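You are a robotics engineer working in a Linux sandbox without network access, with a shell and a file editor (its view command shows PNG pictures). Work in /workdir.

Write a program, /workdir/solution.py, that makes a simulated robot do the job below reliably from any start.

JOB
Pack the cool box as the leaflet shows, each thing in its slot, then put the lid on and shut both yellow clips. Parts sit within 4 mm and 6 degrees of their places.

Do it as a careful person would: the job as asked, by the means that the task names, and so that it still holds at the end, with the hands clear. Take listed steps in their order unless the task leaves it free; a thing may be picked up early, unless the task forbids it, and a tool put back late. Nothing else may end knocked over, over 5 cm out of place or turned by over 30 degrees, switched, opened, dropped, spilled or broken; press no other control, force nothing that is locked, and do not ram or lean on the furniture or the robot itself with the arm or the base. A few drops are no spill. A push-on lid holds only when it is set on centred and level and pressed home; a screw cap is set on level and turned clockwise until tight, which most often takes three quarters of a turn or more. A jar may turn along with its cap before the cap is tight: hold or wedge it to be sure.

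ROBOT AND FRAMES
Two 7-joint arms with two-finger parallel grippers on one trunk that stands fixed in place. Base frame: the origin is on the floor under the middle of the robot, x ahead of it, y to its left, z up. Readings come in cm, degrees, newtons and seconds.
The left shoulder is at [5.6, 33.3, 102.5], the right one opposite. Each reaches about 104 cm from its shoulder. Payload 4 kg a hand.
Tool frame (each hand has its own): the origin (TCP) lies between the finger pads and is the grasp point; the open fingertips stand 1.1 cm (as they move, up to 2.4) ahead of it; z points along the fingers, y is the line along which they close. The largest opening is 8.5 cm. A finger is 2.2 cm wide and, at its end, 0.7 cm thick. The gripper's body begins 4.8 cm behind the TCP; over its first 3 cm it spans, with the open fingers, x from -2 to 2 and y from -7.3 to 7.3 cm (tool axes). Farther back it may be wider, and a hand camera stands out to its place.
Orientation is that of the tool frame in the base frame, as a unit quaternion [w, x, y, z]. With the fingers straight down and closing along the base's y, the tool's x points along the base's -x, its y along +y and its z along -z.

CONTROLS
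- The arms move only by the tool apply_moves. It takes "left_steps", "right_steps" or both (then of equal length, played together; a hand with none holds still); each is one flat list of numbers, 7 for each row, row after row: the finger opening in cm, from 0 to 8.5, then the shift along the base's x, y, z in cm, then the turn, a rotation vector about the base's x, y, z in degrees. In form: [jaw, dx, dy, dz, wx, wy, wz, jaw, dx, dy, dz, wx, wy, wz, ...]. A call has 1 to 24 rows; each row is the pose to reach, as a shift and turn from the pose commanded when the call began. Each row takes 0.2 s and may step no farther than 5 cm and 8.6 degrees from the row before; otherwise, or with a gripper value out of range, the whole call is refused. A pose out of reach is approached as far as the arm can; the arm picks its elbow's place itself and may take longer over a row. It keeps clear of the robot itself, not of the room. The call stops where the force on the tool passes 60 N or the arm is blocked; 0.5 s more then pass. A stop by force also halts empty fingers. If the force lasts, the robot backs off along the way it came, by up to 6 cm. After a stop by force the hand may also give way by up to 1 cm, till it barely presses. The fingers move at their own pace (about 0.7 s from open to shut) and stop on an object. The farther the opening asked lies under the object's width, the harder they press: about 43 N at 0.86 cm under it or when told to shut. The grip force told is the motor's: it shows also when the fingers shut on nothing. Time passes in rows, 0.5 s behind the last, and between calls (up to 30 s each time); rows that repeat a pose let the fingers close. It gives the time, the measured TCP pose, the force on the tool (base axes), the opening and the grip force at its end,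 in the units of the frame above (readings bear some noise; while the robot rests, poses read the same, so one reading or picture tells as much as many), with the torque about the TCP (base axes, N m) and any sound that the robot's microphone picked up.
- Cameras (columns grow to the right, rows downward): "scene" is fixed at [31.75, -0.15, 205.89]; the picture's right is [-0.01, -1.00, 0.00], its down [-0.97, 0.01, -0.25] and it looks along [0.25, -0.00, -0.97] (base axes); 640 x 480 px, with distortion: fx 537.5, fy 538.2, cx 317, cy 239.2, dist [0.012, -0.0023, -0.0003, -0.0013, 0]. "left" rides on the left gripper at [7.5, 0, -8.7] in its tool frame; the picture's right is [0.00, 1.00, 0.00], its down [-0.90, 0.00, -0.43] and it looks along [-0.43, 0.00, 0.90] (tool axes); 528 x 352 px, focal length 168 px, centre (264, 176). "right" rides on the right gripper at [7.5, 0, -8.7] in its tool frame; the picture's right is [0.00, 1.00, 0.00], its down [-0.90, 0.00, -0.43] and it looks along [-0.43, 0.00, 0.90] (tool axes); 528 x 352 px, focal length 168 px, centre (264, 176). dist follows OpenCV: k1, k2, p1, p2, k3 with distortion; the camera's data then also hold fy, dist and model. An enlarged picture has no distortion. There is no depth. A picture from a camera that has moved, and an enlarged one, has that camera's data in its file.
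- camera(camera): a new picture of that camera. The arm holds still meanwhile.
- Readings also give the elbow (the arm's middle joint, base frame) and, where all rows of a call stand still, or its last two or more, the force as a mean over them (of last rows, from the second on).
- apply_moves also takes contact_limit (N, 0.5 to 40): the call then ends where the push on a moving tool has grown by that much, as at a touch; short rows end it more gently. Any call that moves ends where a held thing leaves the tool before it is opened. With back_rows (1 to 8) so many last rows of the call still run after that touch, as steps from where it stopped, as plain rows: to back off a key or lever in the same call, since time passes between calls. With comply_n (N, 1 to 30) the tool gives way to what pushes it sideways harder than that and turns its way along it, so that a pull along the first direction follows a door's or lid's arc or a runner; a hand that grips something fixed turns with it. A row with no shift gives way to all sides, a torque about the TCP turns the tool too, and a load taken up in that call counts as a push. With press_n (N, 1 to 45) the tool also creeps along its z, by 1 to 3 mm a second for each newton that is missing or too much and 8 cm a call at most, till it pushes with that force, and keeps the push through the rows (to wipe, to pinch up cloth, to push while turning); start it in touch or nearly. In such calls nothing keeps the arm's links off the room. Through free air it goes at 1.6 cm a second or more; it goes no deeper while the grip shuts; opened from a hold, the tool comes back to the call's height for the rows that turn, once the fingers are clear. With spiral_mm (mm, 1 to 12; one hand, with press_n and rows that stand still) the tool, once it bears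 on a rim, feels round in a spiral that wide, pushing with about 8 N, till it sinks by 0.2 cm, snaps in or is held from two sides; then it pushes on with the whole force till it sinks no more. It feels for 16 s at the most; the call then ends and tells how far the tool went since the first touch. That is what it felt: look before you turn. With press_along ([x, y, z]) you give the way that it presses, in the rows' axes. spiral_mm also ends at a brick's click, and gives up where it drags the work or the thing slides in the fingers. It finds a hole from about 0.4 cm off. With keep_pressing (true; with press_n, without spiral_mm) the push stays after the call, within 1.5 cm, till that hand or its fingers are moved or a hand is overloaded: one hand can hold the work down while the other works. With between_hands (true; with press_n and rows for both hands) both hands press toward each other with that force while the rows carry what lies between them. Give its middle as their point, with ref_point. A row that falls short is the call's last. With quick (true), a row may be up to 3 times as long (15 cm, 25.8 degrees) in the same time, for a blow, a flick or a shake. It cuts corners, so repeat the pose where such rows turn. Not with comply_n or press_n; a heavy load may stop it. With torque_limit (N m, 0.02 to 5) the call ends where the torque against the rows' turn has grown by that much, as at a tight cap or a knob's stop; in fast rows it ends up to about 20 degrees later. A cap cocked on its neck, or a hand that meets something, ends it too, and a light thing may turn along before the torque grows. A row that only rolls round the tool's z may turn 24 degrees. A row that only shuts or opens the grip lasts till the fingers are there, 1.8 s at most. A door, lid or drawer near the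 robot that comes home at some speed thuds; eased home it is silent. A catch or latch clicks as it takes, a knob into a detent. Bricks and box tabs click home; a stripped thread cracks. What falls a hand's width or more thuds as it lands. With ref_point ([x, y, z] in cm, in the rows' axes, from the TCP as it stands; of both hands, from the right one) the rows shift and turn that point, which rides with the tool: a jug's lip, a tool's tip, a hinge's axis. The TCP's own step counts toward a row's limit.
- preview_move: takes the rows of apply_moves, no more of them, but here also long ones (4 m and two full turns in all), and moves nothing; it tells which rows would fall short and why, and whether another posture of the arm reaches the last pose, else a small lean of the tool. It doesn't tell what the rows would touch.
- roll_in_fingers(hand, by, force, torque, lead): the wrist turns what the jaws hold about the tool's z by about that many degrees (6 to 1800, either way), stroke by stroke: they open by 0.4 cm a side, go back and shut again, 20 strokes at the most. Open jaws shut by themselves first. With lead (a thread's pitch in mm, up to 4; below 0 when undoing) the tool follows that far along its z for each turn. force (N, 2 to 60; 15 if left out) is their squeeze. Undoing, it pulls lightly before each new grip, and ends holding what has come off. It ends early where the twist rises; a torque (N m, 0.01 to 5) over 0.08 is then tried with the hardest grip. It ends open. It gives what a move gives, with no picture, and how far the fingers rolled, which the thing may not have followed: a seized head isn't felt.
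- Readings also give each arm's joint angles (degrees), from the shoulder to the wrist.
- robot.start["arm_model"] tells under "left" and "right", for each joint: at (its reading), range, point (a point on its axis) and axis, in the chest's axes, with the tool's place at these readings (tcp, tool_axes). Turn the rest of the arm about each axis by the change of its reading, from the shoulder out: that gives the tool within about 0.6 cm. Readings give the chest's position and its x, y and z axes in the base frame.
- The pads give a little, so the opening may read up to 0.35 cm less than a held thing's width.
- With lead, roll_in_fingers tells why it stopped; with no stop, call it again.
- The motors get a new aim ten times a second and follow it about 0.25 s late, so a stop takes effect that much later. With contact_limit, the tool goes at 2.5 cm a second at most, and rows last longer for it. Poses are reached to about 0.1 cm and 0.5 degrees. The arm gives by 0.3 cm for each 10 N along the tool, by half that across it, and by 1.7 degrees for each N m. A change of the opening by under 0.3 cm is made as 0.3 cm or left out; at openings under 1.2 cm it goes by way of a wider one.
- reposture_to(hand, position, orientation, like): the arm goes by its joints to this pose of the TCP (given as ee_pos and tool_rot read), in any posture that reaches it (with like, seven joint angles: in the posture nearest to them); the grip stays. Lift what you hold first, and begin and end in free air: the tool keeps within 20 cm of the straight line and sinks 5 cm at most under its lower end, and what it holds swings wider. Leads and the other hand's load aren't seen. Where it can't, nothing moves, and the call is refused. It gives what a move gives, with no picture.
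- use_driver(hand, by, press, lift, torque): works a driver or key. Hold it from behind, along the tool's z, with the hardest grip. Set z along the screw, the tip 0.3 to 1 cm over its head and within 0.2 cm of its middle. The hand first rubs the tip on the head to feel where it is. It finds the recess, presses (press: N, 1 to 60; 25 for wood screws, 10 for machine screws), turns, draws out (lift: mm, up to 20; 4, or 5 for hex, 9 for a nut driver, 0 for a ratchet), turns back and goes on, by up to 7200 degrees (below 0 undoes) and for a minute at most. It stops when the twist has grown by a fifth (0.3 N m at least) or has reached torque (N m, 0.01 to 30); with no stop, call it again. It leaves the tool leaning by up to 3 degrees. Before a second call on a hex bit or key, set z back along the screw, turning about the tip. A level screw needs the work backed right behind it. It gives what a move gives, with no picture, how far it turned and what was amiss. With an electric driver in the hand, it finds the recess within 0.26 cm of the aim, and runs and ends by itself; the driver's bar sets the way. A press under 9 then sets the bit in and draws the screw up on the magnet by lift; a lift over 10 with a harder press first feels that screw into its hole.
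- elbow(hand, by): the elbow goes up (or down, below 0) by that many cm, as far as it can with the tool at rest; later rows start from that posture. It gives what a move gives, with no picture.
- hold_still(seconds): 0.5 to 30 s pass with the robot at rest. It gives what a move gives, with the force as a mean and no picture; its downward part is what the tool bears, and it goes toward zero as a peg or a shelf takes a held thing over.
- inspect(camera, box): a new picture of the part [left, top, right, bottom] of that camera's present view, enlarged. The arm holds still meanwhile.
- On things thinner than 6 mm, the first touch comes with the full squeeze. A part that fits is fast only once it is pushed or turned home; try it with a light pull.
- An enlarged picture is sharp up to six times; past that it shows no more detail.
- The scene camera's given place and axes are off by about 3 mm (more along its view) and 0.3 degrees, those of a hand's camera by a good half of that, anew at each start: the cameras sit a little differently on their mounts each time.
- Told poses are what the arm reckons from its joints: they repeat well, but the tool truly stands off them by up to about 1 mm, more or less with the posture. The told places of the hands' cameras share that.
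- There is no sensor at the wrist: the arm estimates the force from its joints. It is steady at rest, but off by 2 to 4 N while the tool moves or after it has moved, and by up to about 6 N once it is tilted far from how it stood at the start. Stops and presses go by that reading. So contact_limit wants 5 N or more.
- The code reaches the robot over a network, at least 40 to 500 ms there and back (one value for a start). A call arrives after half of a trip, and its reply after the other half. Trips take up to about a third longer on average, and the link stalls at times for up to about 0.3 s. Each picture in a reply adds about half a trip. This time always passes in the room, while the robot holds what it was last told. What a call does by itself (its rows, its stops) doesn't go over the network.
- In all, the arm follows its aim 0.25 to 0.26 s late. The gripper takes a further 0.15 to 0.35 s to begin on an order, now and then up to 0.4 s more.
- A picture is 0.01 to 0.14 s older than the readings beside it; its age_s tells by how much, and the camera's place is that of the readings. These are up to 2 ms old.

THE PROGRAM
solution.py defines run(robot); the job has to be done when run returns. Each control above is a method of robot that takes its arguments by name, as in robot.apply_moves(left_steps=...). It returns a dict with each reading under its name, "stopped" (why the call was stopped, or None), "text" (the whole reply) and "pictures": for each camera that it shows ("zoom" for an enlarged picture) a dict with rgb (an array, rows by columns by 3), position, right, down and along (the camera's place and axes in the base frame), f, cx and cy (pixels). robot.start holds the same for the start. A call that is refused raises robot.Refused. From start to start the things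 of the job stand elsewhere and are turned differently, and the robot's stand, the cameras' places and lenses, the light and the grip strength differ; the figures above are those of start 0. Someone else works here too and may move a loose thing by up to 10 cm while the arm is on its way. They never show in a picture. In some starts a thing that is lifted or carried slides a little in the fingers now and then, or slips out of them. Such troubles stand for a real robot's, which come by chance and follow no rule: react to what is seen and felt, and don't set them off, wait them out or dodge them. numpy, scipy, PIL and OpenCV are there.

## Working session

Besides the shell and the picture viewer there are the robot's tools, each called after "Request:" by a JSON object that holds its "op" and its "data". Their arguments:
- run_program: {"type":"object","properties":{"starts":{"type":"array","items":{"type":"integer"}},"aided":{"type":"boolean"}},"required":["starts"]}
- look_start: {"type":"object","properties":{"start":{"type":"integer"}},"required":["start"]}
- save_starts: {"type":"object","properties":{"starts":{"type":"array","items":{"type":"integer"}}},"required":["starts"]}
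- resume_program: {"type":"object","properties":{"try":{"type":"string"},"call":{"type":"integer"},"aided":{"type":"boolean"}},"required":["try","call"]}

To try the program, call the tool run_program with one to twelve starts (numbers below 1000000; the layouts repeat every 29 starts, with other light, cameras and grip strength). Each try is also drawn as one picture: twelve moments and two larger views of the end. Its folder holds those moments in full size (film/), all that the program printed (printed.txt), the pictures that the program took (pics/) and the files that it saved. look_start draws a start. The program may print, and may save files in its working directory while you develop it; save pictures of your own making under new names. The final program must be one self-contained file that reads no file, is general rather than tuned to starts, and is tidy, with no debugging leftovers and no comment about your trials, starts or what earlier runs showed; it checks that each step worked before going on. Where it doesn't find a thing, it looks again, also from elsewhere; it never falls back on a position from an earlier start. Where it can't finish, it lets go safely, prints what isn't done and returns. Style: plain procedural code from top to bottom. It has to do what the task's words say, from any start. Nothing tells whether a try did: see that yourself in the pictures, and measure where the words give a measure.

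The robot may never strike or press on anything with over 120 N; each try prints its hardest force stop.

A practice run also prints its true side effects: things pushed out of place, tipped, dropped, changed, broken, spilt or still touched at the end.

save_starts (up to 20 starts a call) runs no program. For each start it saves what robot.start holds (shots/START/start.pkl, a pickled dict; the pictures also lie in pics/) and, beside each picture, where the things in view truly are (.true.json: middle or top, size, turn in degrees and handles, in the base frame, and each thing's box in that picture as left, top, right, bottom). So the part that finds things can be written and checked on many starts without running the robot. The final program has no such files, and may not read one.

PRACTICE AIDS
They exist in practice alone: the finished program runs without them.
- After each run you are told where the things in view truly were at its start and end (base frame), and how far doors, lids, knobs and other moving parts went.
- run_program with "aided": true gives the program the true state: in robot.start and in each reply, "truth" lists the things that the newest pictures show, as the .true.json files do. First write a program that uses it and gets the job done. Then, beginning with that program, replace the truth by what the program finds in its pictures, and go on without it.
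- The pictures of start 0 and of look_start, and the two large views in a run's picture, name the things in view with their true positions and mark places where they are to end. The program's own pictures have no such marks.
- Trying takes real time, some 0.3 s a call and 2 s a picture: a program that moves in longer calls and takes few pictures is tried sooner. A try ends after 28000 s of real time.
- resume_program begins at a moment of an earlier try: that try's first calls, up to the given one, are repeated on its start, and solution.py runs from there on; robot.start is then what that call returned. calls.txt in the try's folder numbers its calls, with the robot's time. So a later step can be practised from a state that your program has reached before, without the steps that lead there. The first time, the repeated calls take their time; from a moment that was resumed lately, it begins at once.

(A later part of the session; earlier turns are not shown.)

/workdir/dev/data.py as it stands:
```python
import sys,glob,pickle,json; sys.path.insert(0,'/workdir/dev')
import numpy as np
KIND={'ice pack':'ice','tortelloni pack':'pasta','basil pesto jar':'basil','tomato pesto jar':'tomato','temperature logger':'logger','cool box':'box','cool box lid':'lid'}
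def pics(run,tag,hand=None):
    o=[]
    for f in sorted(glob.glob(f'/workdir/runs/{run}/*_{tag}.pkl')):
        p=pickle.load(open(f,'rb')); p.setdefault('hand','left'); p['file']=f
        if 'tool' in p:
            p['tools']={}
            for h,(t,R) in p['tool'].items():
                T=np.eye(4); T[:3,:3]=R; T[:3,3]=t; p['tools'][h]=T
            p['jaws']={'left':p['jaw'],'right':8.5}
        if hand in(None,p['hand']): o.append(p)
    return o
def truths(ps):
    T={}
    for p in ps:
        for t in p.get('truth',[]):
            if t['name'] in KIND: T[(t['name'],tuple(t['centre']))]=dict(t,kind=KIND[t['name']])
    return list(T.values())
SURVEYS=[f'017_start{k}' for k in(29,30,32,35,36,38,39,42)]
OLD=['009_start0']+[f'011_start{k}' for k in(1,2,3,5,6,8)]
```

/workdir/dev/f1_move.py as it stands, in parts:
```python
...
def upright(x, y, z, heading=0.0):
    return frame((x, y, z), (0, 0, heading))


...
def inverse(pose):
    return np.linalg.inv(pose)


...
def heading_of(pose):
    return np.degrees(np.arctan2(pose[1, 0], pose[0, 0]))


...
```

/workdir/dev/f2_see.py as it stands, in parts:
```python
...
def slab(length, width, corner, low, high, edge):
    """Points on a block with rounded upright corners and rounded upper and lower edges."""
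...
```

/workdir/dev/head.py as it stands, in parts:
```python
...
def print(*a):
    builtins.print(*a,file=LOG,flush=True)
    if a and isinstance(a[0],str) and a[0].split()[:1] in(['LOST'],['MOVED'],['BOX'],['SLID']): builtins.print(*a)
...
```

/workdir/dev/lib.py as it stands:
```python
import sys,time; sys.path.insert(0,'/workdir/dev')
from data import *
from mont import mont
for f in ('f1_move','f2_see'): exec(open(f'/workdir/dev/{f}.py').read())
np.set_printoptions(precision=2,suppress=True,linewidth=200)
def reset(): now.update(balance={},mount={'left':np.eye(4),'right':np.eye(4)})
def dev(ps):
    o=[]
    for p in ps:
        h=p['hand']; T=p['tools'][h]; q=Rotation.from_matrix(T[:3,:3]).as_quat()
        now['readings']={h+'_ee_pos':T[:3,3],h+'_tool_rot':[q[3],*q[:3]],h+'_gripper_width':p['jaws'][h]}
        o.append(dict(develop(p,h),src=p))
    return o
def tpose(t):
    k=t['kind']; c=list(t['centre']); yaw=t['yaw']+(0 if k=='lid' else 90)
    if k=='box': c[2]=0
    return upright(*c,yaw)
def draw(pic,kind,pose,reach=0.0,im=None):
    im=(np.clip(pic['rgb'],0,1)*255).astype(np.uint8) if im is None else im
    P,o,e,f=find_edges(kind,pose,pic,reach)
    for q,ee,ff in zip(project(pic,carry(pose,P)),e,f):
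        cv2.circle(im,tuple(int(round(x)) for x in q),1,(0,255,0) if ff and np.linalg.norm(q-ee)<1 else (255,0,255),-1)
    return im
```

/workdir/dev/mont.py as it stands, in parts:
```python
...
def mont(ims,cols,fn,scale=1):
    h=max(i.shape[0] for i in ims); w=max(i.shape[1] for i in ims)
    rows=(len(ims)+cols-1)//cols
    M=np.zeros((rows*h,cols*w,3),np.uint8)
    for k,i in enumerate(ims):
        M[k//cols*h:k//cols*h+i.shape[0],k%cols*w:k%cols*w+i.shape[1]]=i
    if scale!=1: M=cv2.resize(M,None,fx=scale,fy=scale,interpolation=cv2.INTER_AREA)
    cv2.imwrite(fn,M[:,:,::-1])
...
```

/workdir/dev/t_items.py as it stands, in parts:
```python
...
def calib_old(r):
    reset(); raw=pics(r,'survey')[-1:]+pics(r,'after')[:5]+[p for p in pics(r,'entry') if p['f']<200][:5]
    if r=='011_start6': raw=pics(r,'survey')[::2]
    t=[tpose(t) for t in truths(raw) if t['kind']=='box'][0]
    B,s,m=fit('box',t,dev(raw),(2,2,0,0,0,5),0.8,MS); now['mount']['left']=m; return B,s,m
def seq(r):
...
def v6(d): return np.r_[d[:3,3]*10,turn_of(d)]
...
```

```bash
cd /workdir; cat dev/t_items.py; cat dev/t_cal.py; cat dev/exp.py; cat dev/show.py; cat dev/mont.py; cat dev/aided2.py
```

```text
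from lib import *
MS=(.2,.2,.2,.2,.2,.2)
def calib_old(r):
    reset(); raw=pics(r,'survey')[-1:]+pics(r,'after')[:5]+[p for p in pics(r,'entry') if p['f']<200][:5]
    if r=='011_start6': raw=pics(r,'survey')[::2]
    t=[tpose(t) for t in truths(raw) if t['kind']=='box'][0]
    B,s,m=fit('box',t,dev(raw),(2,2,0,0,0,5),0.8,MS); now['mount']['left']=m; return B,s,m
def seq(r):
    o=[]
    for f in sorted(glob.glob(f'/workdir/runs/{r}/*.pkl')):
        tag=f[:-4].split('_')[-1]
        if tag in('hover','grip','lift','entry','low','down'):
            p=[q for q in pics(r,tag) if q['file']==f][0]
            if tag=='hover': o.append([])
            o[-1].append((tag,p))
    return o
def v6(d): return np.r_[d[:3,3]*10,turn_of(d)]
if __name__=='__main__':
  np.set_printoptions(precision=1); ims=[]
  for r in sys.argv[1].split(','):
    B,s,m=calib_old(r); print(r,s,v6(m))
    for S in seq(r):
        tag,p=S[0]; T=p['tools']['left']
        t=min(truths([p]),key=lambda t:np.linalg.norm(np.array(t['centre'][:2])-T[:2,3])); k=t['kind']
        if k=='box' or len(S)<4: continue
        X=tpose(t); X=upright(*X[:3,3],heading_of(T)); jar=k in('basil','tomato')
        q=dev([p]); H,s,_=fit(k,X,q,(1,1,.3,0,0,0 if jar else 5),0.8); o=f'{k} hover {v6(inverse(X)@H)[[0,1,2,5]]}{s:.2f}'
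        if len(ims)<12 and k!='tomato': ims.append(draw(q[0],k,H))
        G=inverse(S[1][1]['tools']['left'])@H
        for tag,p in S[1:]:
            q=dev([p]); g=p['tools']['left']@G
            F,s,_=fit(k,g,q,(.5,.3,.5,0,0 if jar or k=='logger' else 3,0 if jar else 2),0.8); o+=f"\n     {tag}{p['f']/168:.0f} {v6(inverse(g)@F)[[0,1,2,4,5]]}{s:.2f}"
            if len(ims)<12 and tag=='grip' and k!='tomato': ims.append(draw(q[0],k,F))
        print(o.replace('\n    ',' |'))
  mont(ims,3,'m1.png')
from lib import *
MS=(.2,.2,.2,.2,.2,.2)
def calib(r,hand='left'):
    raw=(pics(r,'survey')[-1:] if hand=='left' else [])+pics(r,'box',hand)
    ps=dev(raw); g=search('box',ps[:1])[0]
    B,s,m=fit('box',g[1],ps,(2,2,0,0,0,5),1.5,MS); now['mount'][hand]=m
    return B,s,m,raw,g
if __name__=='__main__':
  for r in SURVEYS:
    reset(); t0=time.time()
    for hand in('left','right'):
        B,s,m,raw,g=calib(r,hand); t=[tpose(t) for t in truths(raw) if t['kind']=='box'][0]
        o=''
        for p in dev(raw):
            b,s1,_=fit('box',B,[p],(1,1,.3,0,0,2),.4); d=inverse(B)@b; o+=f' {(d[:3,3]*10).round(1)}{heading_of(d):.2f} {s1:.2f}'
        print(r[9:],hand[0],f'{g[0]:.2f} {s:.2f}',(B-t)[:2,3],f'{heading_of(B)-heading_of(t):.1f}',m[:3,3],turn_of(m),o)
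def camera_over(cam,heading,pitch):
    T=tool(cam,heading,pitch); return T@frame((-7.5,0,8.7))
def shot(h,tag,box=None):
    robot=now['robot']
    r=robot.camera(camera=h) if box is None else robot.inspect(camera=h,box=box)
    p=r['pictures'][h if box is None else 'zoom']; p['hand']=h; keep(tag,p,r); return r['truth']
def run(robot):
    now.update(robot=robot,readings=robot.start,opening={'left':8.5,'right':8.5})
    park('right')
    for k,(c,hd,p) in enumerate([((64,46,122),0,12),((66,32,122),0,12),((64,16,122),0,12),((63,-2,120),-10,15)]):
        ok=(swing if k==0 else move)('left',camera_over(c,hd,p)); log(ok,reading('left','joint angles'))
        tr=shot('left','survey',[66,0,462,264])
    tr=tr if isinstance(tr,list) else tr['things']
    b=[t for t in tr if t['name']=='cool box'][0]; B=upright(*b['centre'][:2],0,b['yaw']+90)
    for c,hd,p in [((0,5,110),-90,28),((-4,0,110),40,32),((-4,0,106),0,32)]:
        ok=move('left',B@camera_over(c,hd,p)); log(ok,reading('left','joint angles')); shot('left','box')
    park('left')
    ok=swing('right',camera_over((64,-38,120),0,15)); log(ok,reading('right','joint angles')); shot('right','lid',[66,0,462,264])
    for c,hd,p in [((-5,-3,112),0,32),((0,-5,110),90,30)]:
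        ok=move('right',B@camera_over(c,hd,p)); log(ok,reading('right','joint angles')); shot('right','box')
import sys; sys.path.insert(0,'/workdir/dev')
import pickle,glob
from mont import mont
run=sys.argv[1]; cols=int(sys.argv[2]); fs=sorted(glob.glob(f'/workdir/runs/{run}/*.pkl'))
if len(sys.argv)>3: fs=[f for f in fs if any(a in f.split('/')[-1] for a in sys.argv[3:])]
print([f.split('/')[-1] for f in fs])
mont([pickle.load(open(f,'rb'))['rgb'] for f in fs],cols,'/workdir/dev/m1.png')
import pickle,sys,numpy as np,cv2
def mont(ims,cols,fn,scale=1):
    h=max(i.shape[0] for i in ims); w=max(i.shape[1] for i in ims)
    rows=(len(ims)+cols-1)//cols
    M=np.zeros((rows*h,cols*w,3),np.uint8)
    for k,i in enumerate(ims):
        M[k//cols*h:k//cols*h+i.shape[0],k%cols*w:k%cols*w+i.shape[1]]=i
    if scale!=1: M=cv2.resize(M,None,fx=scale,fy=scale,interpolation=cv2.INTER_AREA)
    cv2.imwrite(fn,M[:,:,::-1])
if __name__=='__main__':
    ims=[]
    for s in range(2,14):
        d=pickle.load(open(f'shots/{s}/start.pkl','rb'))
        im=d['pictures']['scene']['rgb'].copy()
        cv2.putText(im,str(s),(5,25),0,0.8,(255,255,0),2)
        ims.append(im)
    mont(ims[:6],3,'dev/m1.png'); mont(ims[6:],3,'dev/m2.png')
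import numpy as np, pickle
from scipy.spatial.transform import Rotation as Rot
def rotv(v): return Rot.from_rotvec(v, degrees=True).as_matrix()
def tool(yaw, pitch):
    """camera side ahead/up; pitch: fingers lean toward heading yaw"""
    return rotv([0,0,yaw]) @ rotv([0,-pitch,0]) @ np.diag([1.,-1,-1])
def fk(m, q, chest=np.array([0,0,102.5])):
    R=np.eye(3); t=chest.copy(); pts=[]; ax=[]
    for i in range(7):
        p=np.array(m['point'][i]); a=np.array(m['axis'][i]); a=a/np.linalg.norm(a)
        pts.append(R@p+t); ax.append(R@a)
        Ri=rotv(a*(q[i]-m['at'][i]))
        t=t+R@(p-Ri@p); R=R@Ri
    return R@np.array(m['tcp'])+t, R@np.array(m['tool_axes']).T, np.array(pts), np.array(ax)
def ik(m,p,R,q0,qn=None,it=80):
    q=np.array(q0,float); lo,hi=np.array(m['range']).T
    for k in range(it):
        t,Rt,pts,ax=fk(m,q)
        e=np.r_[p-t, 30*Rot.from_matrix(R@Rt.T).as_rotvec()]
        J=np.vstack([np.cross(ax,t-pts).T,30*ax.T])
        Ji=J.T@np.linalg.inv(J@J.T+4*np.eye(6))
        dq=np.degrees(Ji@e)
        if qn is not None and k<it-20: dq+=(np.eye(7)-np.linalg.pinv(J)@J)@(qn-q)*0.2
        dq*=min(1,15/np.abs(dq).max())
        q=np.clip(q+dq,lo,hi)
    return q,np.linalg.norm(e)
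import numpy as np, cv2, pickle
from scipy.spatial.transform import Rotation as Rot
S = {}
def down(yaw):
    return Rot.from_euler('z', yaw, degrees=True).as_matrix() @ np.diag([-1., 1, -1])
def pose(h):
    q = S['r'][h+'_tool_rot']
    return np.array(S['r'][h+'_ee_pos'], float), Rot.from_quat([q[1], q[2], q[3], q[0]]).as_matrix()
def go(robot, h, p=None, R=None, jaw=None, step=4.0, turn=8.0, **kw):
    p0, R0 = pose(h)
    p = p0 if p is None else np.array(p, float); R = R0 if R is None else R
    if jaw is not None: S['jaw'][h] = jaw
    d = p-p0; w = Rot.from_matrix(R@R0.T).as_rotvec(degrees=True)
    n = max(1, int(np.ceil(max(np.linalg.norm(d)/step, np.linalg.norm(w)/turn))))
    while n > 0:
        k = min(n, 24)
        rows = []
        for i in range(1, k+1):
            rows += [S['jaw'][h]] + list(d*i/n) + list(w*i/n)
        r = robot.apply_moves(**{h+'_steps': [float(x) for x in rows]}, **kw)
        S['r'] = r
        if r['stopped']: print('STOP', r['stopped']); break
        d = d*(n-k)/n; w = w*(n-k)/n; n -= k
    return r
def keep(name, p):
    pickle.dump(p, open(name+'.pkl', 'wb')); cv2.imwrite(name+'.png', p['rgb'][:, :, ::-1])
import builtins
LOG=open('log.txt','w')
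def print(*a):
    builtins.print(*a,file=LOG,flush=True)
    if a and isinstance(a[0],str) and a[0].split()[:1] in(['LOST'],['MOVED'],['BOX'],['SLID']): builtins.print(*a)
def init(robot):
    S['r'] = robot.start; S['jaw'] = {'left': 8.5, 'right': 8.5}
def quat(R):
    q=Rot.from_matrix(R).as_quat(); return [float(q[3]),float(q[0]),float(q[1]),float(q[2])]
def jump(robot,h,p,R):
    m=robot.start['arm_model'][h]; qn=np.array([0,45,0,70,0,50,0.])
    q,e=ik(m,np.array(p,float),R,qn,qn)
    print('jump',h,p,q.round(),round(e,2))
    r=robot.reposture_to(hand=h,position=[float(x) for x in p],orientation=quat(R),like=[float(x) for x in q]); S['r']=r
    say(h)
    return r
def say(h):
    r=S['r']; print('  ',r['clock'],r[h+'_ee_pos'],r[h+'_joint angles'],r[h+'_wrist_force'],r[h+'_gripper_width'],r['stopped'],[l for l in r['text'].split('\n') if 'reach' in l or 'sound' in l or 'hear' in l])
def shot(robot,h,name,box=None):
    if box is None: keep(name,robot.camera(camera=h)['pictures'][h])
    else: keep(name,robot.inspect(camera=h,box=box)['pictures']['zoom'])
def pix(h,P):
    p,R=pose(h); c=R.T@(np.array(P)-p)-[7.5,0,-8.7]
    x,y,z=c[1],c@[-.903,0,-.429],c@[-.429,0,.903]
    return 264+168.2*x/z,176+168.2*y/z
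def zoomat(robot,h,name,P,w):
    u,v=pix(h,P); hh=w*2/3
    u=np.clip(u,w/2,528-w/2); v=np.clip(v,hh/2,352-hh/2)
    shot(robot,h,name,[int(u-w/2),int(v-hh/2),int(u+w/2),int(v+hh/2)])
T={}
N=[0]
def truth(r):
    T['t']=r['truth'] if isinstance(r['truth'],list) else r['truth']['things']
    return T['t']
def tip(w): return np.sqrt(5.75**2-(3.7-(8.54-w)/2)**2)-3.3
def snap(robot,h,tag,box=None):
    r=robot.camera(camera=h) if box is None else robot.inspect(camera=h,box=box)
    p=r['pictures'][h if box is None else 'zoom']; p['truth']=truth(r); p['tool']={k:pose(k) for k in('left','right')}; p['jaw']=S['r']['left_gripper_width']
    N[0]+=1; pickle.dump(p,open(f'{N[0]:03d}_{tag}.pkl','wb'))
    return p['truth']
def fine(robot,h,p,R,**kw):
    r=go(robot,h,p,R,**kw)
    for _ in range(2):
        if r['stopped'] or np.linalg.norm(pose(h)[0]-p)<0.05: break
        r=go(robot,h,p,R)
    return r
def jaw(robot,h,w):
    S['jaw'][h]=w
    S['r']=robot.apply_moves(**{h+'_steps':[w,0,0,0,0,0,0]*5})
def near(tr,name,c):
    l=[t for t in tr if t['name']==name]
    return min(l,key=lambda t:np.linalg.norm(np.array(t['centre'][:2])-c[:2])) if l else None
Z=np.array([0,0,1.])
def run(robot):
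    init(robot); h='left'
    jump(robot,'right',[40,-45,112],tool(0,20))
    jump(robot,h,[38,52,112],tool(20,20))
    tr=snap(robot,'scene','scene')
    box=near(tr,'cool box',np.array([70,0]))
    def pick(name): return sorted([t for t in tr if t['name']==name],key=lambda t:t['centre'][1])
    b=pick('basil pesto jar'); ice=pick('ice pack'); to=pick('tortelloni pack')
    jobs=[(b[0],(8.7,-9.2),-30,50,5.2,8,1.7,0),(pick('tomato pesto jar')[0],(8.7,-2.2),-15,45,5.2,8,1.7,0),(b[1],(8.7,4.8),-15,45,5.2,8,1.7,0),(pick('temperature logger')[0],(8.7,10.5),0,30,1.6,8.8,1.3,1.9)]
    jobs+=[(t,(-3.4,v),0,pi,2.2,11,1.7,g) for t,v,pi,g in zip(ice,(-10.9,0,10.9),(40,35,35),(0.9,0,0.7))]+[(t,(-3.4,v),0,35,5.5,11,1.7,0) for t,v in zip(to,(-5.45,5.45))]
    for k,(p,y) in enumerate([([60,28,112],0),([72,38,108],0),([66,-2,106],-10)]):
        go(robot,h,p,tool(y,35)); snap(robot,h,'survey')
    for t,(u,v),rel,pi,W,H,D,gap in jobs:
        name=t['name']; print('==',name,t['centre'])
        for it in range(3):
            c=np.array(t['centre']); hd=-25 if 'jar' in name else (t['yaw']+90+100)%180-100
            if hd>60: hd-=180
            R=tool(hd,pi); f=rotv([0,0,hd])[:,0]
            off=(H/2-D)*Z+0.35*f-tip(W)*R[:,2]
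            g=c+off
            go(robot,h,[g[0],g[1],max(pose(h)[0][2],96)],R,jaw=min(8.5,W+1.6)); fine(robot,h,np.array([g[0],g[1],91]),R); say(h)
            t2=near(snap(robot,h,'hover'),name,c)
            if t2 is None: t2=near(snap(robot,'scene','again'),name,c)
            if np.linalg.norm(np.array(t2['centre'])-c)<0.15: break
            print('MOVED',t['centre'],t2['centre'],t['yaw'],t2['yaw']); t=t2
        fine(robot,h,g,R,contact_limit=8,step=0.5); say(h)
        jaw(robot,h,W-1.2); say(h); print('grip',S['r']['left_grip_force'])
        def inhand(tag):
            o=near(snap(robot,h,tag,[132,70,396,246]),name,pose(h)[0]); p,Rt=pose(h)
            if o:
                rel_=Rt.T@(np.array(o['centre'])-p)
                if tag=='grip': T['rel']=rel_
                elif np.linalg.norm(rel_-T['rel'])>0.3: print('SLID',name,tag,(rel_-T['rel']).round(2),o['tilt'])
            print('   INHAND',tag,o and (Rt.T@(np.array(o['centre'])-p)).round(2),o and (o['yaw'],o['tilt']),S['r']['left_gripper_width'],S['r']['left_wrist_force'])
        inhand('grip')
        up=90-74
        go(robot,h,g+up*Z,R,step=2); say(h); inhand('lift')
        if S['r']['stopped'] or S['r']['left_gripper_width']<W-1.1: print('LOST',name,S['r']['stopped']); snap(robot,'scene','lost'); return
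        psi=box['yaw']+90; Rb=rotv([0,0,psi]); B=lambda u,v,z: np.array(box['centre'][:2]+[0])+Rb@[u,v,z]
        R2=tool(psi+rel,pi); off2=rotv([0,0,psi+rel-hd])@off
        e=B(min(u,2)+0.6,v if 'tort' in name else np.clip(v,-4,9),90+H/2)+off2
        go(robot,h,e,R2,step=3); say(h); snap(robot,h,'entry'); inhand('entry')
        if S['r']['stopped'] or S['r']['left_gripper_width']<W-1.1: print('LOST',name,S['r']['stopped']); snap(robot,'scene','lost'); return
        b2=near(T['t'],'cool box',c)
        if b2['centre']!=box['centre']: print('BOX MOVED',box['centre'],b2['centre']); box=b2; psi=box['yaw']+90; Rb=rotv([0,0,psi]); R2=tool(psi+rel,pi); off2=rotv([0,0,psi+rel-hd])@off
        zl=84.5 if u>0 else 81.3
        go(robot,h,B(min(u,2)+0.6,v if 'tort' in name else np.clip(v,-4,9),zl+H/2)+off2,R2,step=0.5,contact_limit=8); say(h)
        fine(robot,h,B(u+(0.15 if u<0 else -0.1),v,zl+H/2)+off2,R2,step=1); say(h); snap(robot,h,'low')
        go(robot,h,B(u,v,75.7+gap+H/2)+off2,R2,step=0.5,contact_limit=8); say(h); print('  bottom',(pose(h)[0]-off2)[2]-H/2)
        for dd in [(-.15,0),(.15,0),(0,.15),(0,-.15)]:
            if (pose(h)[0]-off2)[2]-H/2<76.3+gap: break
            print('JAM',S['r']['left_wrist_force'],S['r']['left_wrist_torque'])
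            go(robot,h,B(u+dd[0],v+dd[1],(pose(h)[0]-off2)[2]+0.5)+off2,R2)
            go(robot,h,B(u+dd[0],v+dd[1],75.7+gap+H/2)+off2,R2,step=0.5,contact_limit=8); say(h); print('  bottom',(pose(h)[0]-off2)[2]-H/2)
        inhand('down')
        jaw(robot,h,W+0.35); say(h)
        p=pose(h)[0]; go(robot,h,p+5*Z-2*R2[:,2],step=1); go(robot,h,B(0,np.clip(v,-2,9),100),step=3)
        o=near(snap(robot,h,'after'),name,B(u,v,0)); print('  PLACED',o and ((Rb.T@(np.array(o['centre'])-B(0,0,0))).round(2),o['yaw']-box['yaw'],o['tilt']), near(T['t'],'cool box',c)['centre'])
    go(robot,h,[45,35,110]); snap(robot,'scene','end')
```

View /workdir/start0/pics/000_scene.png

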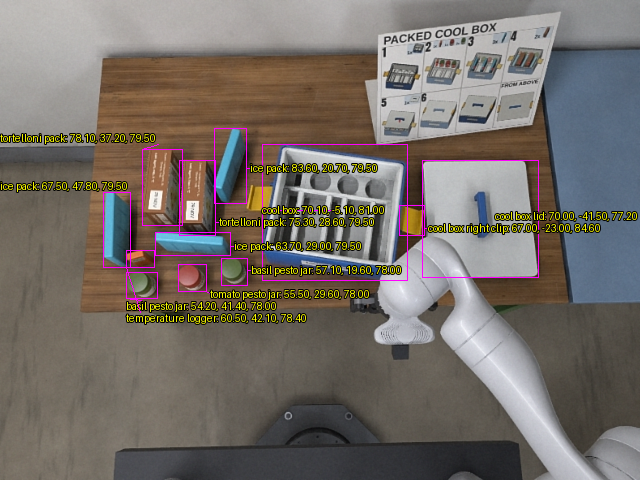

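```bash
cd /workdir/dev; time python t_items.py 009_start0,011_start1,011_start2; python - <<'E'
from data import *
p=pics('009_start0','hover')[0]
for t in p['truth']: print(t)
E
```

```text
009_start0 0.9921052631578947 [-1.6  1.2  2.1  0.1  0.3 -0.1]
basil hover [-1.3 -2.  -6.   0. ]0.99 | grip2 [ 0.7  1.2  1.2  0.  -0. ]0.87 | lift2 [ 0.4  0.7  0.9 -0.   0. ]0.83 | entry1 [1.2 0.3 0.2 0.  0. ]0.87 | entry2 [1.6 0.4 0.9 0.  0. ]0.74 | low1 [ 0.2  0.3  2.2 -0.  -0. ]0.92 | down2 [ 0.8  0.4  1.6  0.  -0. ]0.65
tomato hover [-0.1 -2.2 -6.5  0. ]1.00 | grip2 [0.4 0.2 1.3 0.  0. ]0.83 | lift2 [ 0.6  0.2  0.7 -0.  -0. ]0.89 | entry1 [ 0.3 -0.1  0.4  0.   0. ]1.00 | entry2 [-0.   0.3  0.7  0.   0. ]0.89 | low1 [ 0.9  0.   0.6 -0.   0. ]0.98 | down2 [ 0.6 -0.1  0.8 -0.   0. ]0.81
basil hover [ 0.5 -2.4 -8.5  0. ]0.99 | grip2 [-0.2  0.6  4.1 -0.   0. ]0.89 | lift2 [0.3 0.9 3.9 0.  0. ]0.95 | entry1 [-0.2  0.1  4.   0.  -0. ]0.94 | entry2 [-0.1 -0.1  4.1  0.  -0. ]0.87 | low1 [-0.2  0.7  2.8  0.   0. ]0.94 | down2 [-0.4  0.6  4.3  0.  -0. ]0.75
logger hover [ 0.9 -1.9 -2.1 -0.9]0.99 | grip2 [0.3 0.7 0.7 0.  0.7]0.46 | lift2 [0.4 0.9 1.8 0.  0.7]0.53 | entry1 [-1.   0.8 -1.2 -0.   1. ]0.58 | entry2 [-1.1  1.4 -0.3 -0.   0.8]0.62 | low1 [-1.1  1.3 -1.3  0.   1.7]0.51 | down2 [-0.7  1.8 -0.9  0.   1.6]0.43
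ice hover [-2.8 -2.1  1.1 -0.1]1.00 | grip2 [ 1.   1.7 -2.   0.3  0.1]0.71 | lift2 [ 1.2  2.  -2.2  0.1 -0.1]0.69 | entry1 [ 0.7  1.7 -3.1  0.2 -0.3]0.76 | entry2 [ 1.7  2.1 -4.   0.8 -0.1]0.70 | low1 [-0.1  1.5 -2.2  0.7  0.3]0.77 | down2 [ 1.5  1.6 -3.2  0.6  0.2]0.68
ice hover [-1.1 -1.4  0.8 -0.7]0.99 | grip2 [ 0.7  1.2 -1.6  0.4  0.4]0.74 | lift2 [ 0.8  0.9 -2.  -0.1  0.7]0.72 | entry1 [ 1.6  1.1 -4.6  0.   0.7]0.74 | entry2 [ 0.2  1.  -1.8  1.   0.7]0.71 | low1 [-0.1  0.8 -2.3  0.3  1. ]0.68 | down2 [ 0.5  1.  -2.7  0.4  1. ]0.68
ice hover [-2.2 -1.6 -0.5 -0.7]1.00 | grip2 [ 0.5  1.3 -0.6  0.5  0.1]0.74 | lift2 [ 1.1  1.6 -1.1  0.2  0.2]0.70 | entry1 [ 1.5  1.7 -2.7  0.  -0.3]0.76 | entry2 [ 0.1  2.1 -0.9  0.8 -0.3]0.68 | low1 [ 1.4  1.8 -1.9 -1.7  0. ]0.78 | down2 [-0.1  1.4 -0.1  0.1  0.3]0.75
011_start1 0.9976958525345622 [ 0.1 -0.3  0.  -0.1  0.2 -0.1]
basil hover [ 0.1 -1.1 -4.5 -0. ]0.97 | grip2 [ 0.6  0.5  0.4 -0.   0. ]0.82 | lift2 [0.9 0.2 0.4 0.  0. ]0.75 | entry1 [ 1.6 -0.3 -1.5  0.   0. ]0.87 | entry2 [ 1.4 -0.1 -1.1  0.   0. ]0.72 | low1 [ 0.6  0.   0.6 -0.  -0. ]0.88 | down2 [ 1.6  0.1 -1.3 -0.  -0. ]0.73
tomato hover [ 0.5 -1.  -6.6 -0. ]1.00 | grip2 [0.3 0.4 1.9 0.  0. ]0.79 | lift2 [ 0.3  0.2  1.5 -0.   0. ]0.88 | entry1 [ 0.6  0.  -0.1 -0.  -0. ]1.00 | entry2 [ 0.  -0.1  0.7 -0.  -0. ]0.85 | low1 [ 0.5 -0.2  0.5  0.  -0. ]0.96 | down2 [ 0.4 -0.1  1.7 -0.   0. ]0.75
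basil hover [ 1.1 -1.5 -6.2  0. ]0.86 | grip2 [ 0.5  0.4  1.6 -0.  -0. ]0.75 | lift2 [ 0.8  0.3  1.6 -0.  -0. ]0.88 | entry1 [ 0.9  0.2  0.3 -0.  -0. ]0.96 | entry2 [ 0.7 -0.3  0.9 -0.  -0. ]0.82 | low1 [ 0.7  0.1  0.4  0.  -0. ]0.96 | down2 [0.4 0.  1.6 0.  0. ]0.75
011_start2 0.9976851851851852 [ 1.4  2.1 -0.3 -0.   0.   0. ]
basil hover [ 1.2 -1.1 -4.2  0. ]1.00 | grip2 [ 1.   0.6 -0.3 -0.   0. ]0.87 | lift2 [ 0.9  0.8 -0.2 -0.  -0. ]0.82 | entry1 [ 0.6  0.3  0.2  0.  -0. ]0.82 | entry2 [-0.2  0.3  1.6  0.  -0. ]0.69 | low1 [-0.6  0.1  1.5 -0.   0. ]0.83 | down2 [-0.6  0.7  1.5 -0.   0. ]0.72
tomato hover [ 0.6 -1.2 -5.1 -0. ]0.96 | grip2 [ 1.3 -0.7  0.2  0.  -0. ]0.92 | lift2 [ 1.5 -0.3  0.  -0.   0. ]0.94 | entry1 [ 1.9 -0.5 -7.1  0.  -0. ]0.79 | entry2 [ 1.  -0.3 -4.9  0.  -0. ]0.68 | low1 [ 1.5 -0.4 -4.7 -0.   0. ]0.74 | down2 [ 1.  -0.8 -4.3  0.  -0. ]0.73
basil hover [-0.5 -0.9 -5.   0. ]0.93 | grip2 [ 1.   0.2 -0.2  0.  -0. ]0.91 | lift2 [ 0.9 -0.1 -0.4 -0.   0. ]0.91 | entry1 [ 2.6 -0.5 -0.5  0.  -0. ]0.93 | entry2 [ 2.5 -0.8 -0.1  0.  -0. ]0.78 | low1 [ 2.8 -0.4 -1.8  0.   0. ]0.95 | down2 [ 2.8 -0.2 -1.8  0.  -0. ]0.72
{'name': 'cool box', 'centre': [70.1, -5.1, 81.0], 'size': [32.2, 26.4, 14.0], 'yaw': -100.0, 'tilt': 0, 'foot_top_z': [74.0, 88.0]}
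{'name': 'ice pack', 'centre': [83.6, 20.7, 79.5], 'size': [2.2, 16.0, 11.0], 'yaw': -106.0, 'tilt': 0, 'foot_top_z': [74.0, 85.0]}
{'name': 'ice pack', 'centre': [67.5, 47.8, 79.5], 'size': [2.2, 16.0, 11.0], 'yaw': -87.0, 'tilt': 0, 'foot_top_z': [74.0, 85.0]}
{'name': 'ice pack', 'centre': [63.7, 29.0, 79.5], 'size': [2.2, 16.0, 11.0], 'yaw': -5.0, 'tilt': 0, 'foot_top_z': [74.0, 85.0]}
{'name': 'tortelloni pack', 'centre': [75.3, 28.6, 79.5], 'size': [11.0, 16.0, 5.5], 'yaw': -92.0, 'tilt': 90, 'foot_top_z': [74.0, 85.0]}
{'name': 'tortelloni pack', 'centre': [78.1, 37.2, 79.5], 'size': [11.0, 16.0, 5.5], 'yaw': -93.0, 'tilt': 90, 'foot_top_z': [74.0, 85.0]}
{'name': 'basil pesto jar', 'centre': [57.1, 19.6, 78.0], 'size': [5.2, 5.2, 8.0], 'yaw': -84.0, 'tilt': 0, 'foot_top_z': [74.0, 82.0]}
{'name': 'tomato pesto jar', 'centre': [55.5, 29.6, 78.0], 'size': [5.2, 5.2, 8.0], 'yaw': -109.0, 'tilt': 0, 'foot_top_z': [74.0, 82.0]}
{'name': 'basil pesto jar', 'centre': [54.2, 41.4, 78.0], 'size': [5.2, 5.2, 8.0], 'yaw': -63.0, 'tilt': 0, 'foot_top_z': [74.0, 82.0]}
{'name': 'temperature logger', 'centre': [60.5, 42.1, 78.4], 'size': [1.6, 4.0, 8.8], 'yaw': -165.0, 'tilt': 0, 'foot_top_z': [74.0, 82.8]}
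{'name': 'cool box lid', 'centre': [70.0, -41.5, 77.2], 'size': [30.2, 26.4, 6.4], 'yaw': 0.0, 'tilt': 0, 'foot_top_z': [74.0, 80.4]}
{'name': 'cool box left clip', 'centre': [73.3, 12.8, 84.6], 'handles': [[73.5, 14.2, 83.7]], 'moves': 'turns', 'axis': [-0.99, 0.17, 0.0], 'pivot': [72.8, 10.3, 85.6], 'now': 115.0, 'shut_open': [0.0, 115.0]}
{'name': 'cool box right clip', 'centre': [67.0, -23.0, 84.6], 'handles': [[66.8, -24.4, 83.7]], 'moves': 'turns', 'axis': [0.99, -0.17, 0.0], 'pivot': [67.5, -20.5, 85.6], 'now': 115.0, 'shut_open': [0.0, 115.0]}
real	0m4.626s
user	0m4.475s
sys	0m0.175s
```

```bash
cd /workdir; ls runs/002_start1 runs/002_start1/pics runs/003_start0 runs/003_start0/pics runs/004_start0 pics| head -80; cat runs/009_start0/printed.txt | head -30; ls runs/009_start0 | head -100 | tr '\n' ' '
```

```text
pics:

runs/002_start1:
pics

runs/002_start1/pics:
000_left.json
000_left.png
000_right.json
000_right.png
000_scene.json
000_scene.png

runs/003_start0:
box.png
calls.txt
film
film.png
items.png
leaf.png
leafa.png
leafb.png
leafc.png
leafd.png
lid.png
pics
printed.txt
solution.py

runs/003_start0/pics:
000_left.json
000_left.png
000_right.json
000_right.png
000_scene.json
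000_scene.png
001_zoom.json
001_zoom.png
002_zoom.json
002_zoom.png
003_zoom.json
003_zoom.png
004_zoom.json
004_zoom.png
005_zoom.json
005_zoom.png
006_zoom.json
006_zoom.png
007_zoom.json
007_zoom.png
008_zoom.json
008_zoom.png

runs/004_start0:
calls.txt
film
film.png
h0.pkl
h0.png
h1.pkl
h1.png
h2.pkl
h2.png
h3.pkl
h3.png
h4.pkl
h4.png
h5.pkl
h5.png
h6.pkl
h6.png
pics
printed.txt
scene.pkl
scene.png
solution.py
sz.pkl
sz.png
z0.pkl
z0.png
jump right [40, -45, 112] [-10.  -7.  15. 103.  -7.  66.  27.] 0.0
   6.6 [40.05, -45.05, 112.06] [-12.4, -7.3, 12.8, 102.7, -7.4, 66.3, 27.5] [-2.5, -1.2, 0.3] 8.53 None []
jump left [38, 52, 112] [-15.  -7.  17. 102.  -3.  65.  13.] 0.0
   14.4 [38.05, 52.02, 112.0] [-17.1, -6.6, 15.8, 102.2, -3.0, 64.7, 13.9] [1.5, -0.7, -0.3] 8.53 None []
== basil pesto jar [57.1, 19.6, 78.0]
   31.4 [55.95, 20.12, 91.06] [-32.2, 37.0, -52.1, 133.7, -20.1, -29.7, 46.5] [0.9, 0.9, 0.4] 6.83 None []
   38.0 [55.99, 20.2, 81.68] [-26.8, 56.0, -46.1, 136.0, -12.3, -48.7, 48.8] [1.2, 0.0, 0.2] 6.83 None []
   40.3 [55.96, 20.11, 81.69] [-26.7, 56.0, -46.1, 136.1, -12.4, -48.8, 48.8] [1.6, -0.2, 0.1] 5.08 None []
grip 42.7
   INHAND grip [-2.05 -0.1   3.3 ] (-83.0, 0) 5.08 [1.6, -0.2, 0.1]
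   42.9 [55.95, 20.11, 97.59] [-37.6, 24.2, -55.3, 128.9, -23.7, -13.5, 44.3] [0.4, -0.4, -3.3] 5.08 None []
   INHAND lift [-2.04 -0.12  3.31] (-84.0, 0) 5.08 [0.4, -0.4, -3.3]
   46.2 [71.0, -8.62, 97.57] [26.8, 40.7, -3.9, 82.2, -39.6, 10.1, 48.0] [-0.2, -0.2, -3.4] 5.08 None []
   INHAND entry [-2.04 -0.13  3.28] (-99.0, 0) 5.08 [-0.2, -0.2, -3.4]
   49.7 [71.04, -8.77, 92.2] [22.1, 45.9, -12.8, 84.7, -38.6, 1.2, 51.3] [0.8, 0.2, -2.7] 5.08 None []
   53.8 [75.86, -14.72, 92.11] [34.9, 53.3, 6.0, 66.6, -44.0, 13.9, 45.0] [-0.3, -0.5, -1.4] 5.08 None []
   58.5 [75.94, -14.84, 83.49] [27.6, 61.3, -9.0, 68.0, -41.9, 2.1, 53.1] [1.1, -2.9, 1.7] 5.08 None []
  bottom 75.85316904404867
   INHAND down [-2.04 -0.19  3.31] (-99.0, 0) 5.08 [1.1, -2.9, 1.7]
   61.1 [75.94, -14.84, 83.5] [27.6, 61.3, -9.0, 68.0, -41.9, 2.0, 53.1] [0.5, -1.4, -0.1] 5.64 None []
  PLACED (array([ 8.6 , -9.04, 79.8 ]), 1.0, 0) [70.1, -5.1, 81.0]
== tomato pesto jar [55.5, 29.6, 78.0]
   71.6 [54.49, 30.05, 91.0] [-58.2, 42.1, -67.1, 131.2, -46.8, -18.1, 87.6] [1.0, 1.0, 0.1] 6.83 None []
   78.2 [54.47, 29.98, 81.7] [-53.9, 63.1, -63.3, 134.5, -30.9, -36.5, 85.1] [0.3, -0.8, -0.5] 6.83 None []
   80.5 [54.45, 29.95, 81.72] [-53.9, 63.1, -63.3, 134.5, -30.9, -36.4, 85.2] [0.2, -1.0, -0.2] 5.13 None []
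grip 42.3
   INHAND grip [-1.79 -0.18  3.47] (-109.0, 0) 5.13 [0.2, -1.0, -0.2]
   83.3 [54.48, 30.19, 97.86] [-59.5, 22.6, -59.4, 125.8, -51.1, 4.9, 83.5] [1.1, 0.2, -3.8] 5.13 None []
   INHAND lift [-1.82 -0.12  3.5 ] (-109.0, 0) 5.13 [1.1, 0.2, -3.8]
   87.2 [71.28, -7.29, 97.71] [54.9, 44.2, 38.1, 78.9, -48.3, 23.2, 26.9] [1.3, 0.3, -1.8] 5.13 None []
001_scene.pkl 002_survey.pkl 003_survey.pkl 004_survey.pkl 005_hover.pkl 006_grip.pkl 007_lift.pkl 008_entry.pkl 009_entry.pkl 010_low.pkl 011_down.pkl 012_after.pkl 013_hover.pkl 014_grip.pkl 015_lift.pkl 016_entry.pkl 017_entry.pkl 018_low.pkl 019_down.pkl 020_after.pkl 021_hover.pkl 022_grip.pkl 023_lift.pkl 024_entry.pkl 025_entry.pkl 026_low.pkl 027_down.pkl 028_after.pkl 029_hover.pkl 030_grip.pkl 031_lift.pkl 032_entry.pkl 033_entry.pkl 034_low.pkl 035_down.pkl 036_after.pkl 037_hover.pkl 038_grip.pkl 039_lift.pkl 040_entry.pkl 041_entry.pkl 042_low.pkl 043_down.pkl 044_after.pkl 045_hover.pkl 046_grip.pkl 047_lift.pkl 048_entry.pkl 049_entry.pkl 050_low.pkl 051_down.pkl 052_after.pkl 053_hover.pkl 054_grip.pkl 055_lift.pkl 056_entry.pkl 057_entry.pkl 058_low.pkl 059_down.pkl 060_after.pkl 061_hover.pkl 062_grip.pkl 063_lift.pkl 064_lost.pkl calls.txt film film.png pics printed.txt solution.py 
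```

```bash
cd /workdir/dev; python - <<'E'
import cv2
from mont import mont
mont([cv2.imread(f'../runs/003_start0/{n}.png')[:,:,::-1] for n in('leaf','leafa','leafb','leafc')],2,'m1.png')
E
```

```text
(no output)
```

View /workdir/dev/m1.png

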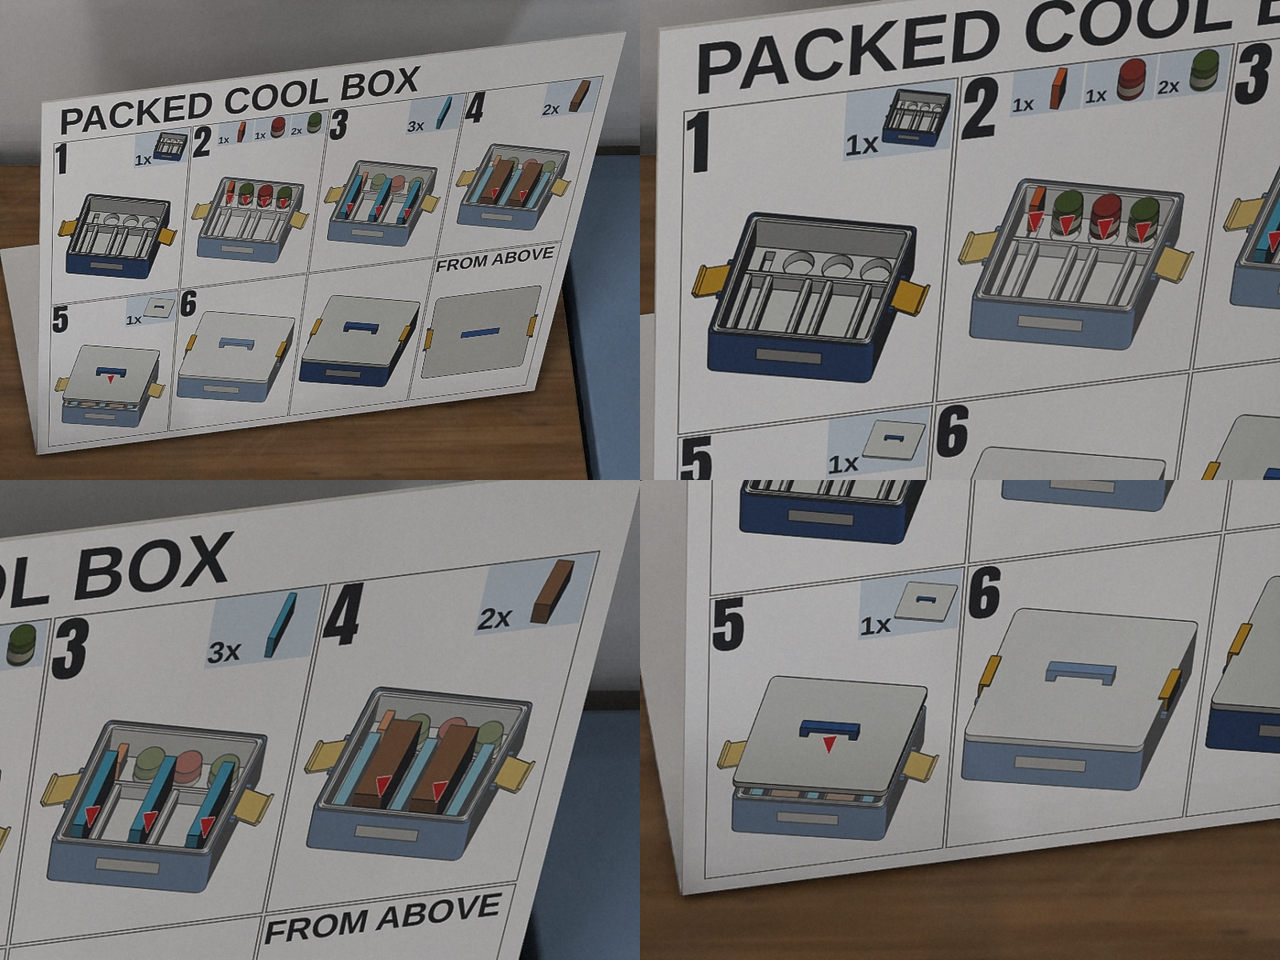

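```bash
cd /workdir/dev; cat > t_tune.py <<'E'
from t_items import *
np.set_printoptions(precision=2)
D=[]
for r in OLD:
    B,s,m=calib_old(r)
    for S in seq(r):
        tag,p=S[0]; T=p['tools']['left']
        t=min(truths([p]),key=lambda t:np.linalg.norm(np.array(t['centre'][:2])-T[:2,3])); k=t['kind']
        if k=='box' or len(S)<2: continue
        X=tpose(t); X=upright(*X[:3,3],heading_of(T))
        D.append((k,X,dev([p]),dev([S[1][1]])))
def ev(kinds,shape):
    R=[]
    for k,X,h,g in D:
        if k not in kinds: continue
        SHAPES[k]=(shape,SHAPES[k][1]); jar=k in('basil','tomato'); o=[]
        for q in(h,g):
            H,s,_=fit(k,X,q,(1,1,1,0,0,0 if jar else 5),0.8); o+=[*v6(inverse(X)@H)[:3],s]
        R.append(o)
    R=np.array(R); return f'n={len(R)} med {np.median(R,0)} mad {1.48*np.median(abs(R-np.median(R,0)),0)}'
for d,e,lo in[(5.1,.1,2.9),(5,.1,2.9),(4.9,.1,2.9),(4.8,.1,2.9),(5,.3,2.9),(4.9,.1,2.4),(4.9,.1,3.3)]: print('jar',d,e,lo,ev(('basil','tomato'),slab(d,d,d/2,lo,4,e)))
for c,e in[(.4,.4),(.2,.2),(.6,.6),(.9,.9)]: print('ice',c,e,ev(('ice',),slab(16,2.2,c,-5.5,5.5,e)))
for c,e in[(.3,.3),(.1,.1),(.5,.5)]: print('log',c,e,ev(('logger',),slab(4,1.6,c,-4.4,4.4,e)))
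E
python t_tune.py
```

```text
jar 5.1 0.1 2.9 n=19 med [ 0.23 -1.06 -7.17  0.99  0.69 -0.58 -4.51  0.88] mad [0.92 1.   1.33 0.01 0.73 0.29 0.36 0.05]
jar 5 0.1 2.9 n=19 med [-0.35 -1.04 -3.14  0.99  0.08 -0.61 -2.26  0.89] mad [0.92 1.05 1.29 0.01 1.   0.24 0.41 0.04]
jar 4.9 0.1 2.9 n=19 med [-0.74 -1.02  0.91  0.99 -0.51 -0.64  0.04  0.88] mad [1.02 1.   1.25 0.01 1.1  0.25 0.45 0.05]
jar 4.8 0.1 2.9 n=19 med [-1.13 -1.01  5.    0.98 -0.94 -0.65  2.29  0.87] mad [1.03 0.96 1.28 0.02 1.12 0.24 0.49 0.06]
jar 5 0.3 2.9 n=19 med [-0.36 -1.04 -1.16  0.99  0.03 -0.62 -0.63  0.86] mad [0.92 1.06 1.58 0.01 1.03 0.22 0.46 0.06]
jar 4.9 0.1 2.4 n=19 med [-0.74 -1.05  0.91  0.99 -0.4  -0.65 -0.03  0.88] mad [1.01 1.04 1.25 0.01 1.12 0.24 0.46 0.08]
jar 4.9 0.1 3.3 n=19 med [-0.74 -1.02  0.93  0.99 -0.52 -0.65 -0.08  0.85] mad [0.98 1.   1.28 0.01 1.09 0.23 0.52 0.07]
ice 0.4 0.4 n=9 med [-2.   -0.85  1.13  1.   -1.38 -0.31 -0.66  0.7 ] mad [2.17 1.14 1.86 0.   1.21 0.46 0.91 0.04]
ice 0.2 0.2 n=9 med [-1.57 -0.86 -0.41  0.97 -1.02 -0.39 -2.56  0.71] mad [2.22 0.99 1.4  0.01 0.98 0.57 1.07 0.03]
ice 0.6 0.6 n=9 med [-1.97 -0.85  3.04  1.   -1.72 -0.33  0.76  0.75] mad [2.14 1.12 2.95 0.   1.23 0.48 0.97 0.03]
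ice 0.9 0.9 n=9 med [-1.76 -0.85  6.23  1.   -0.79 -0.41  3.82  0.67] mad [1.91 1.13 3.02 0.   1.   0.6  0.94 0.06]
log 0.3 0.3 n=2 med [ 0.04 -1.52 -2.86  1.    0.28 -0.88 -1.6   0.49] mad [1.18 0.65 0.31 0.01 1.33 0.46 0.31 0.05]
log 0.1 0.1 n=2 med [ 0.03 -1.52 -4.74  0.98  0.27 -0.64 -3.58  0.42] mad [1.17 0.65 0.22 0.   1.33 0.47 0.29 0.05]
log 0.5 0.5 n=2 med [ 0.28 -1.52  0.45  1.    0.38 -1.32  1.02  0.4 ] mad [1.23 0.61 1.3  0.   1.34 0.54 0.41 0.  ]
```

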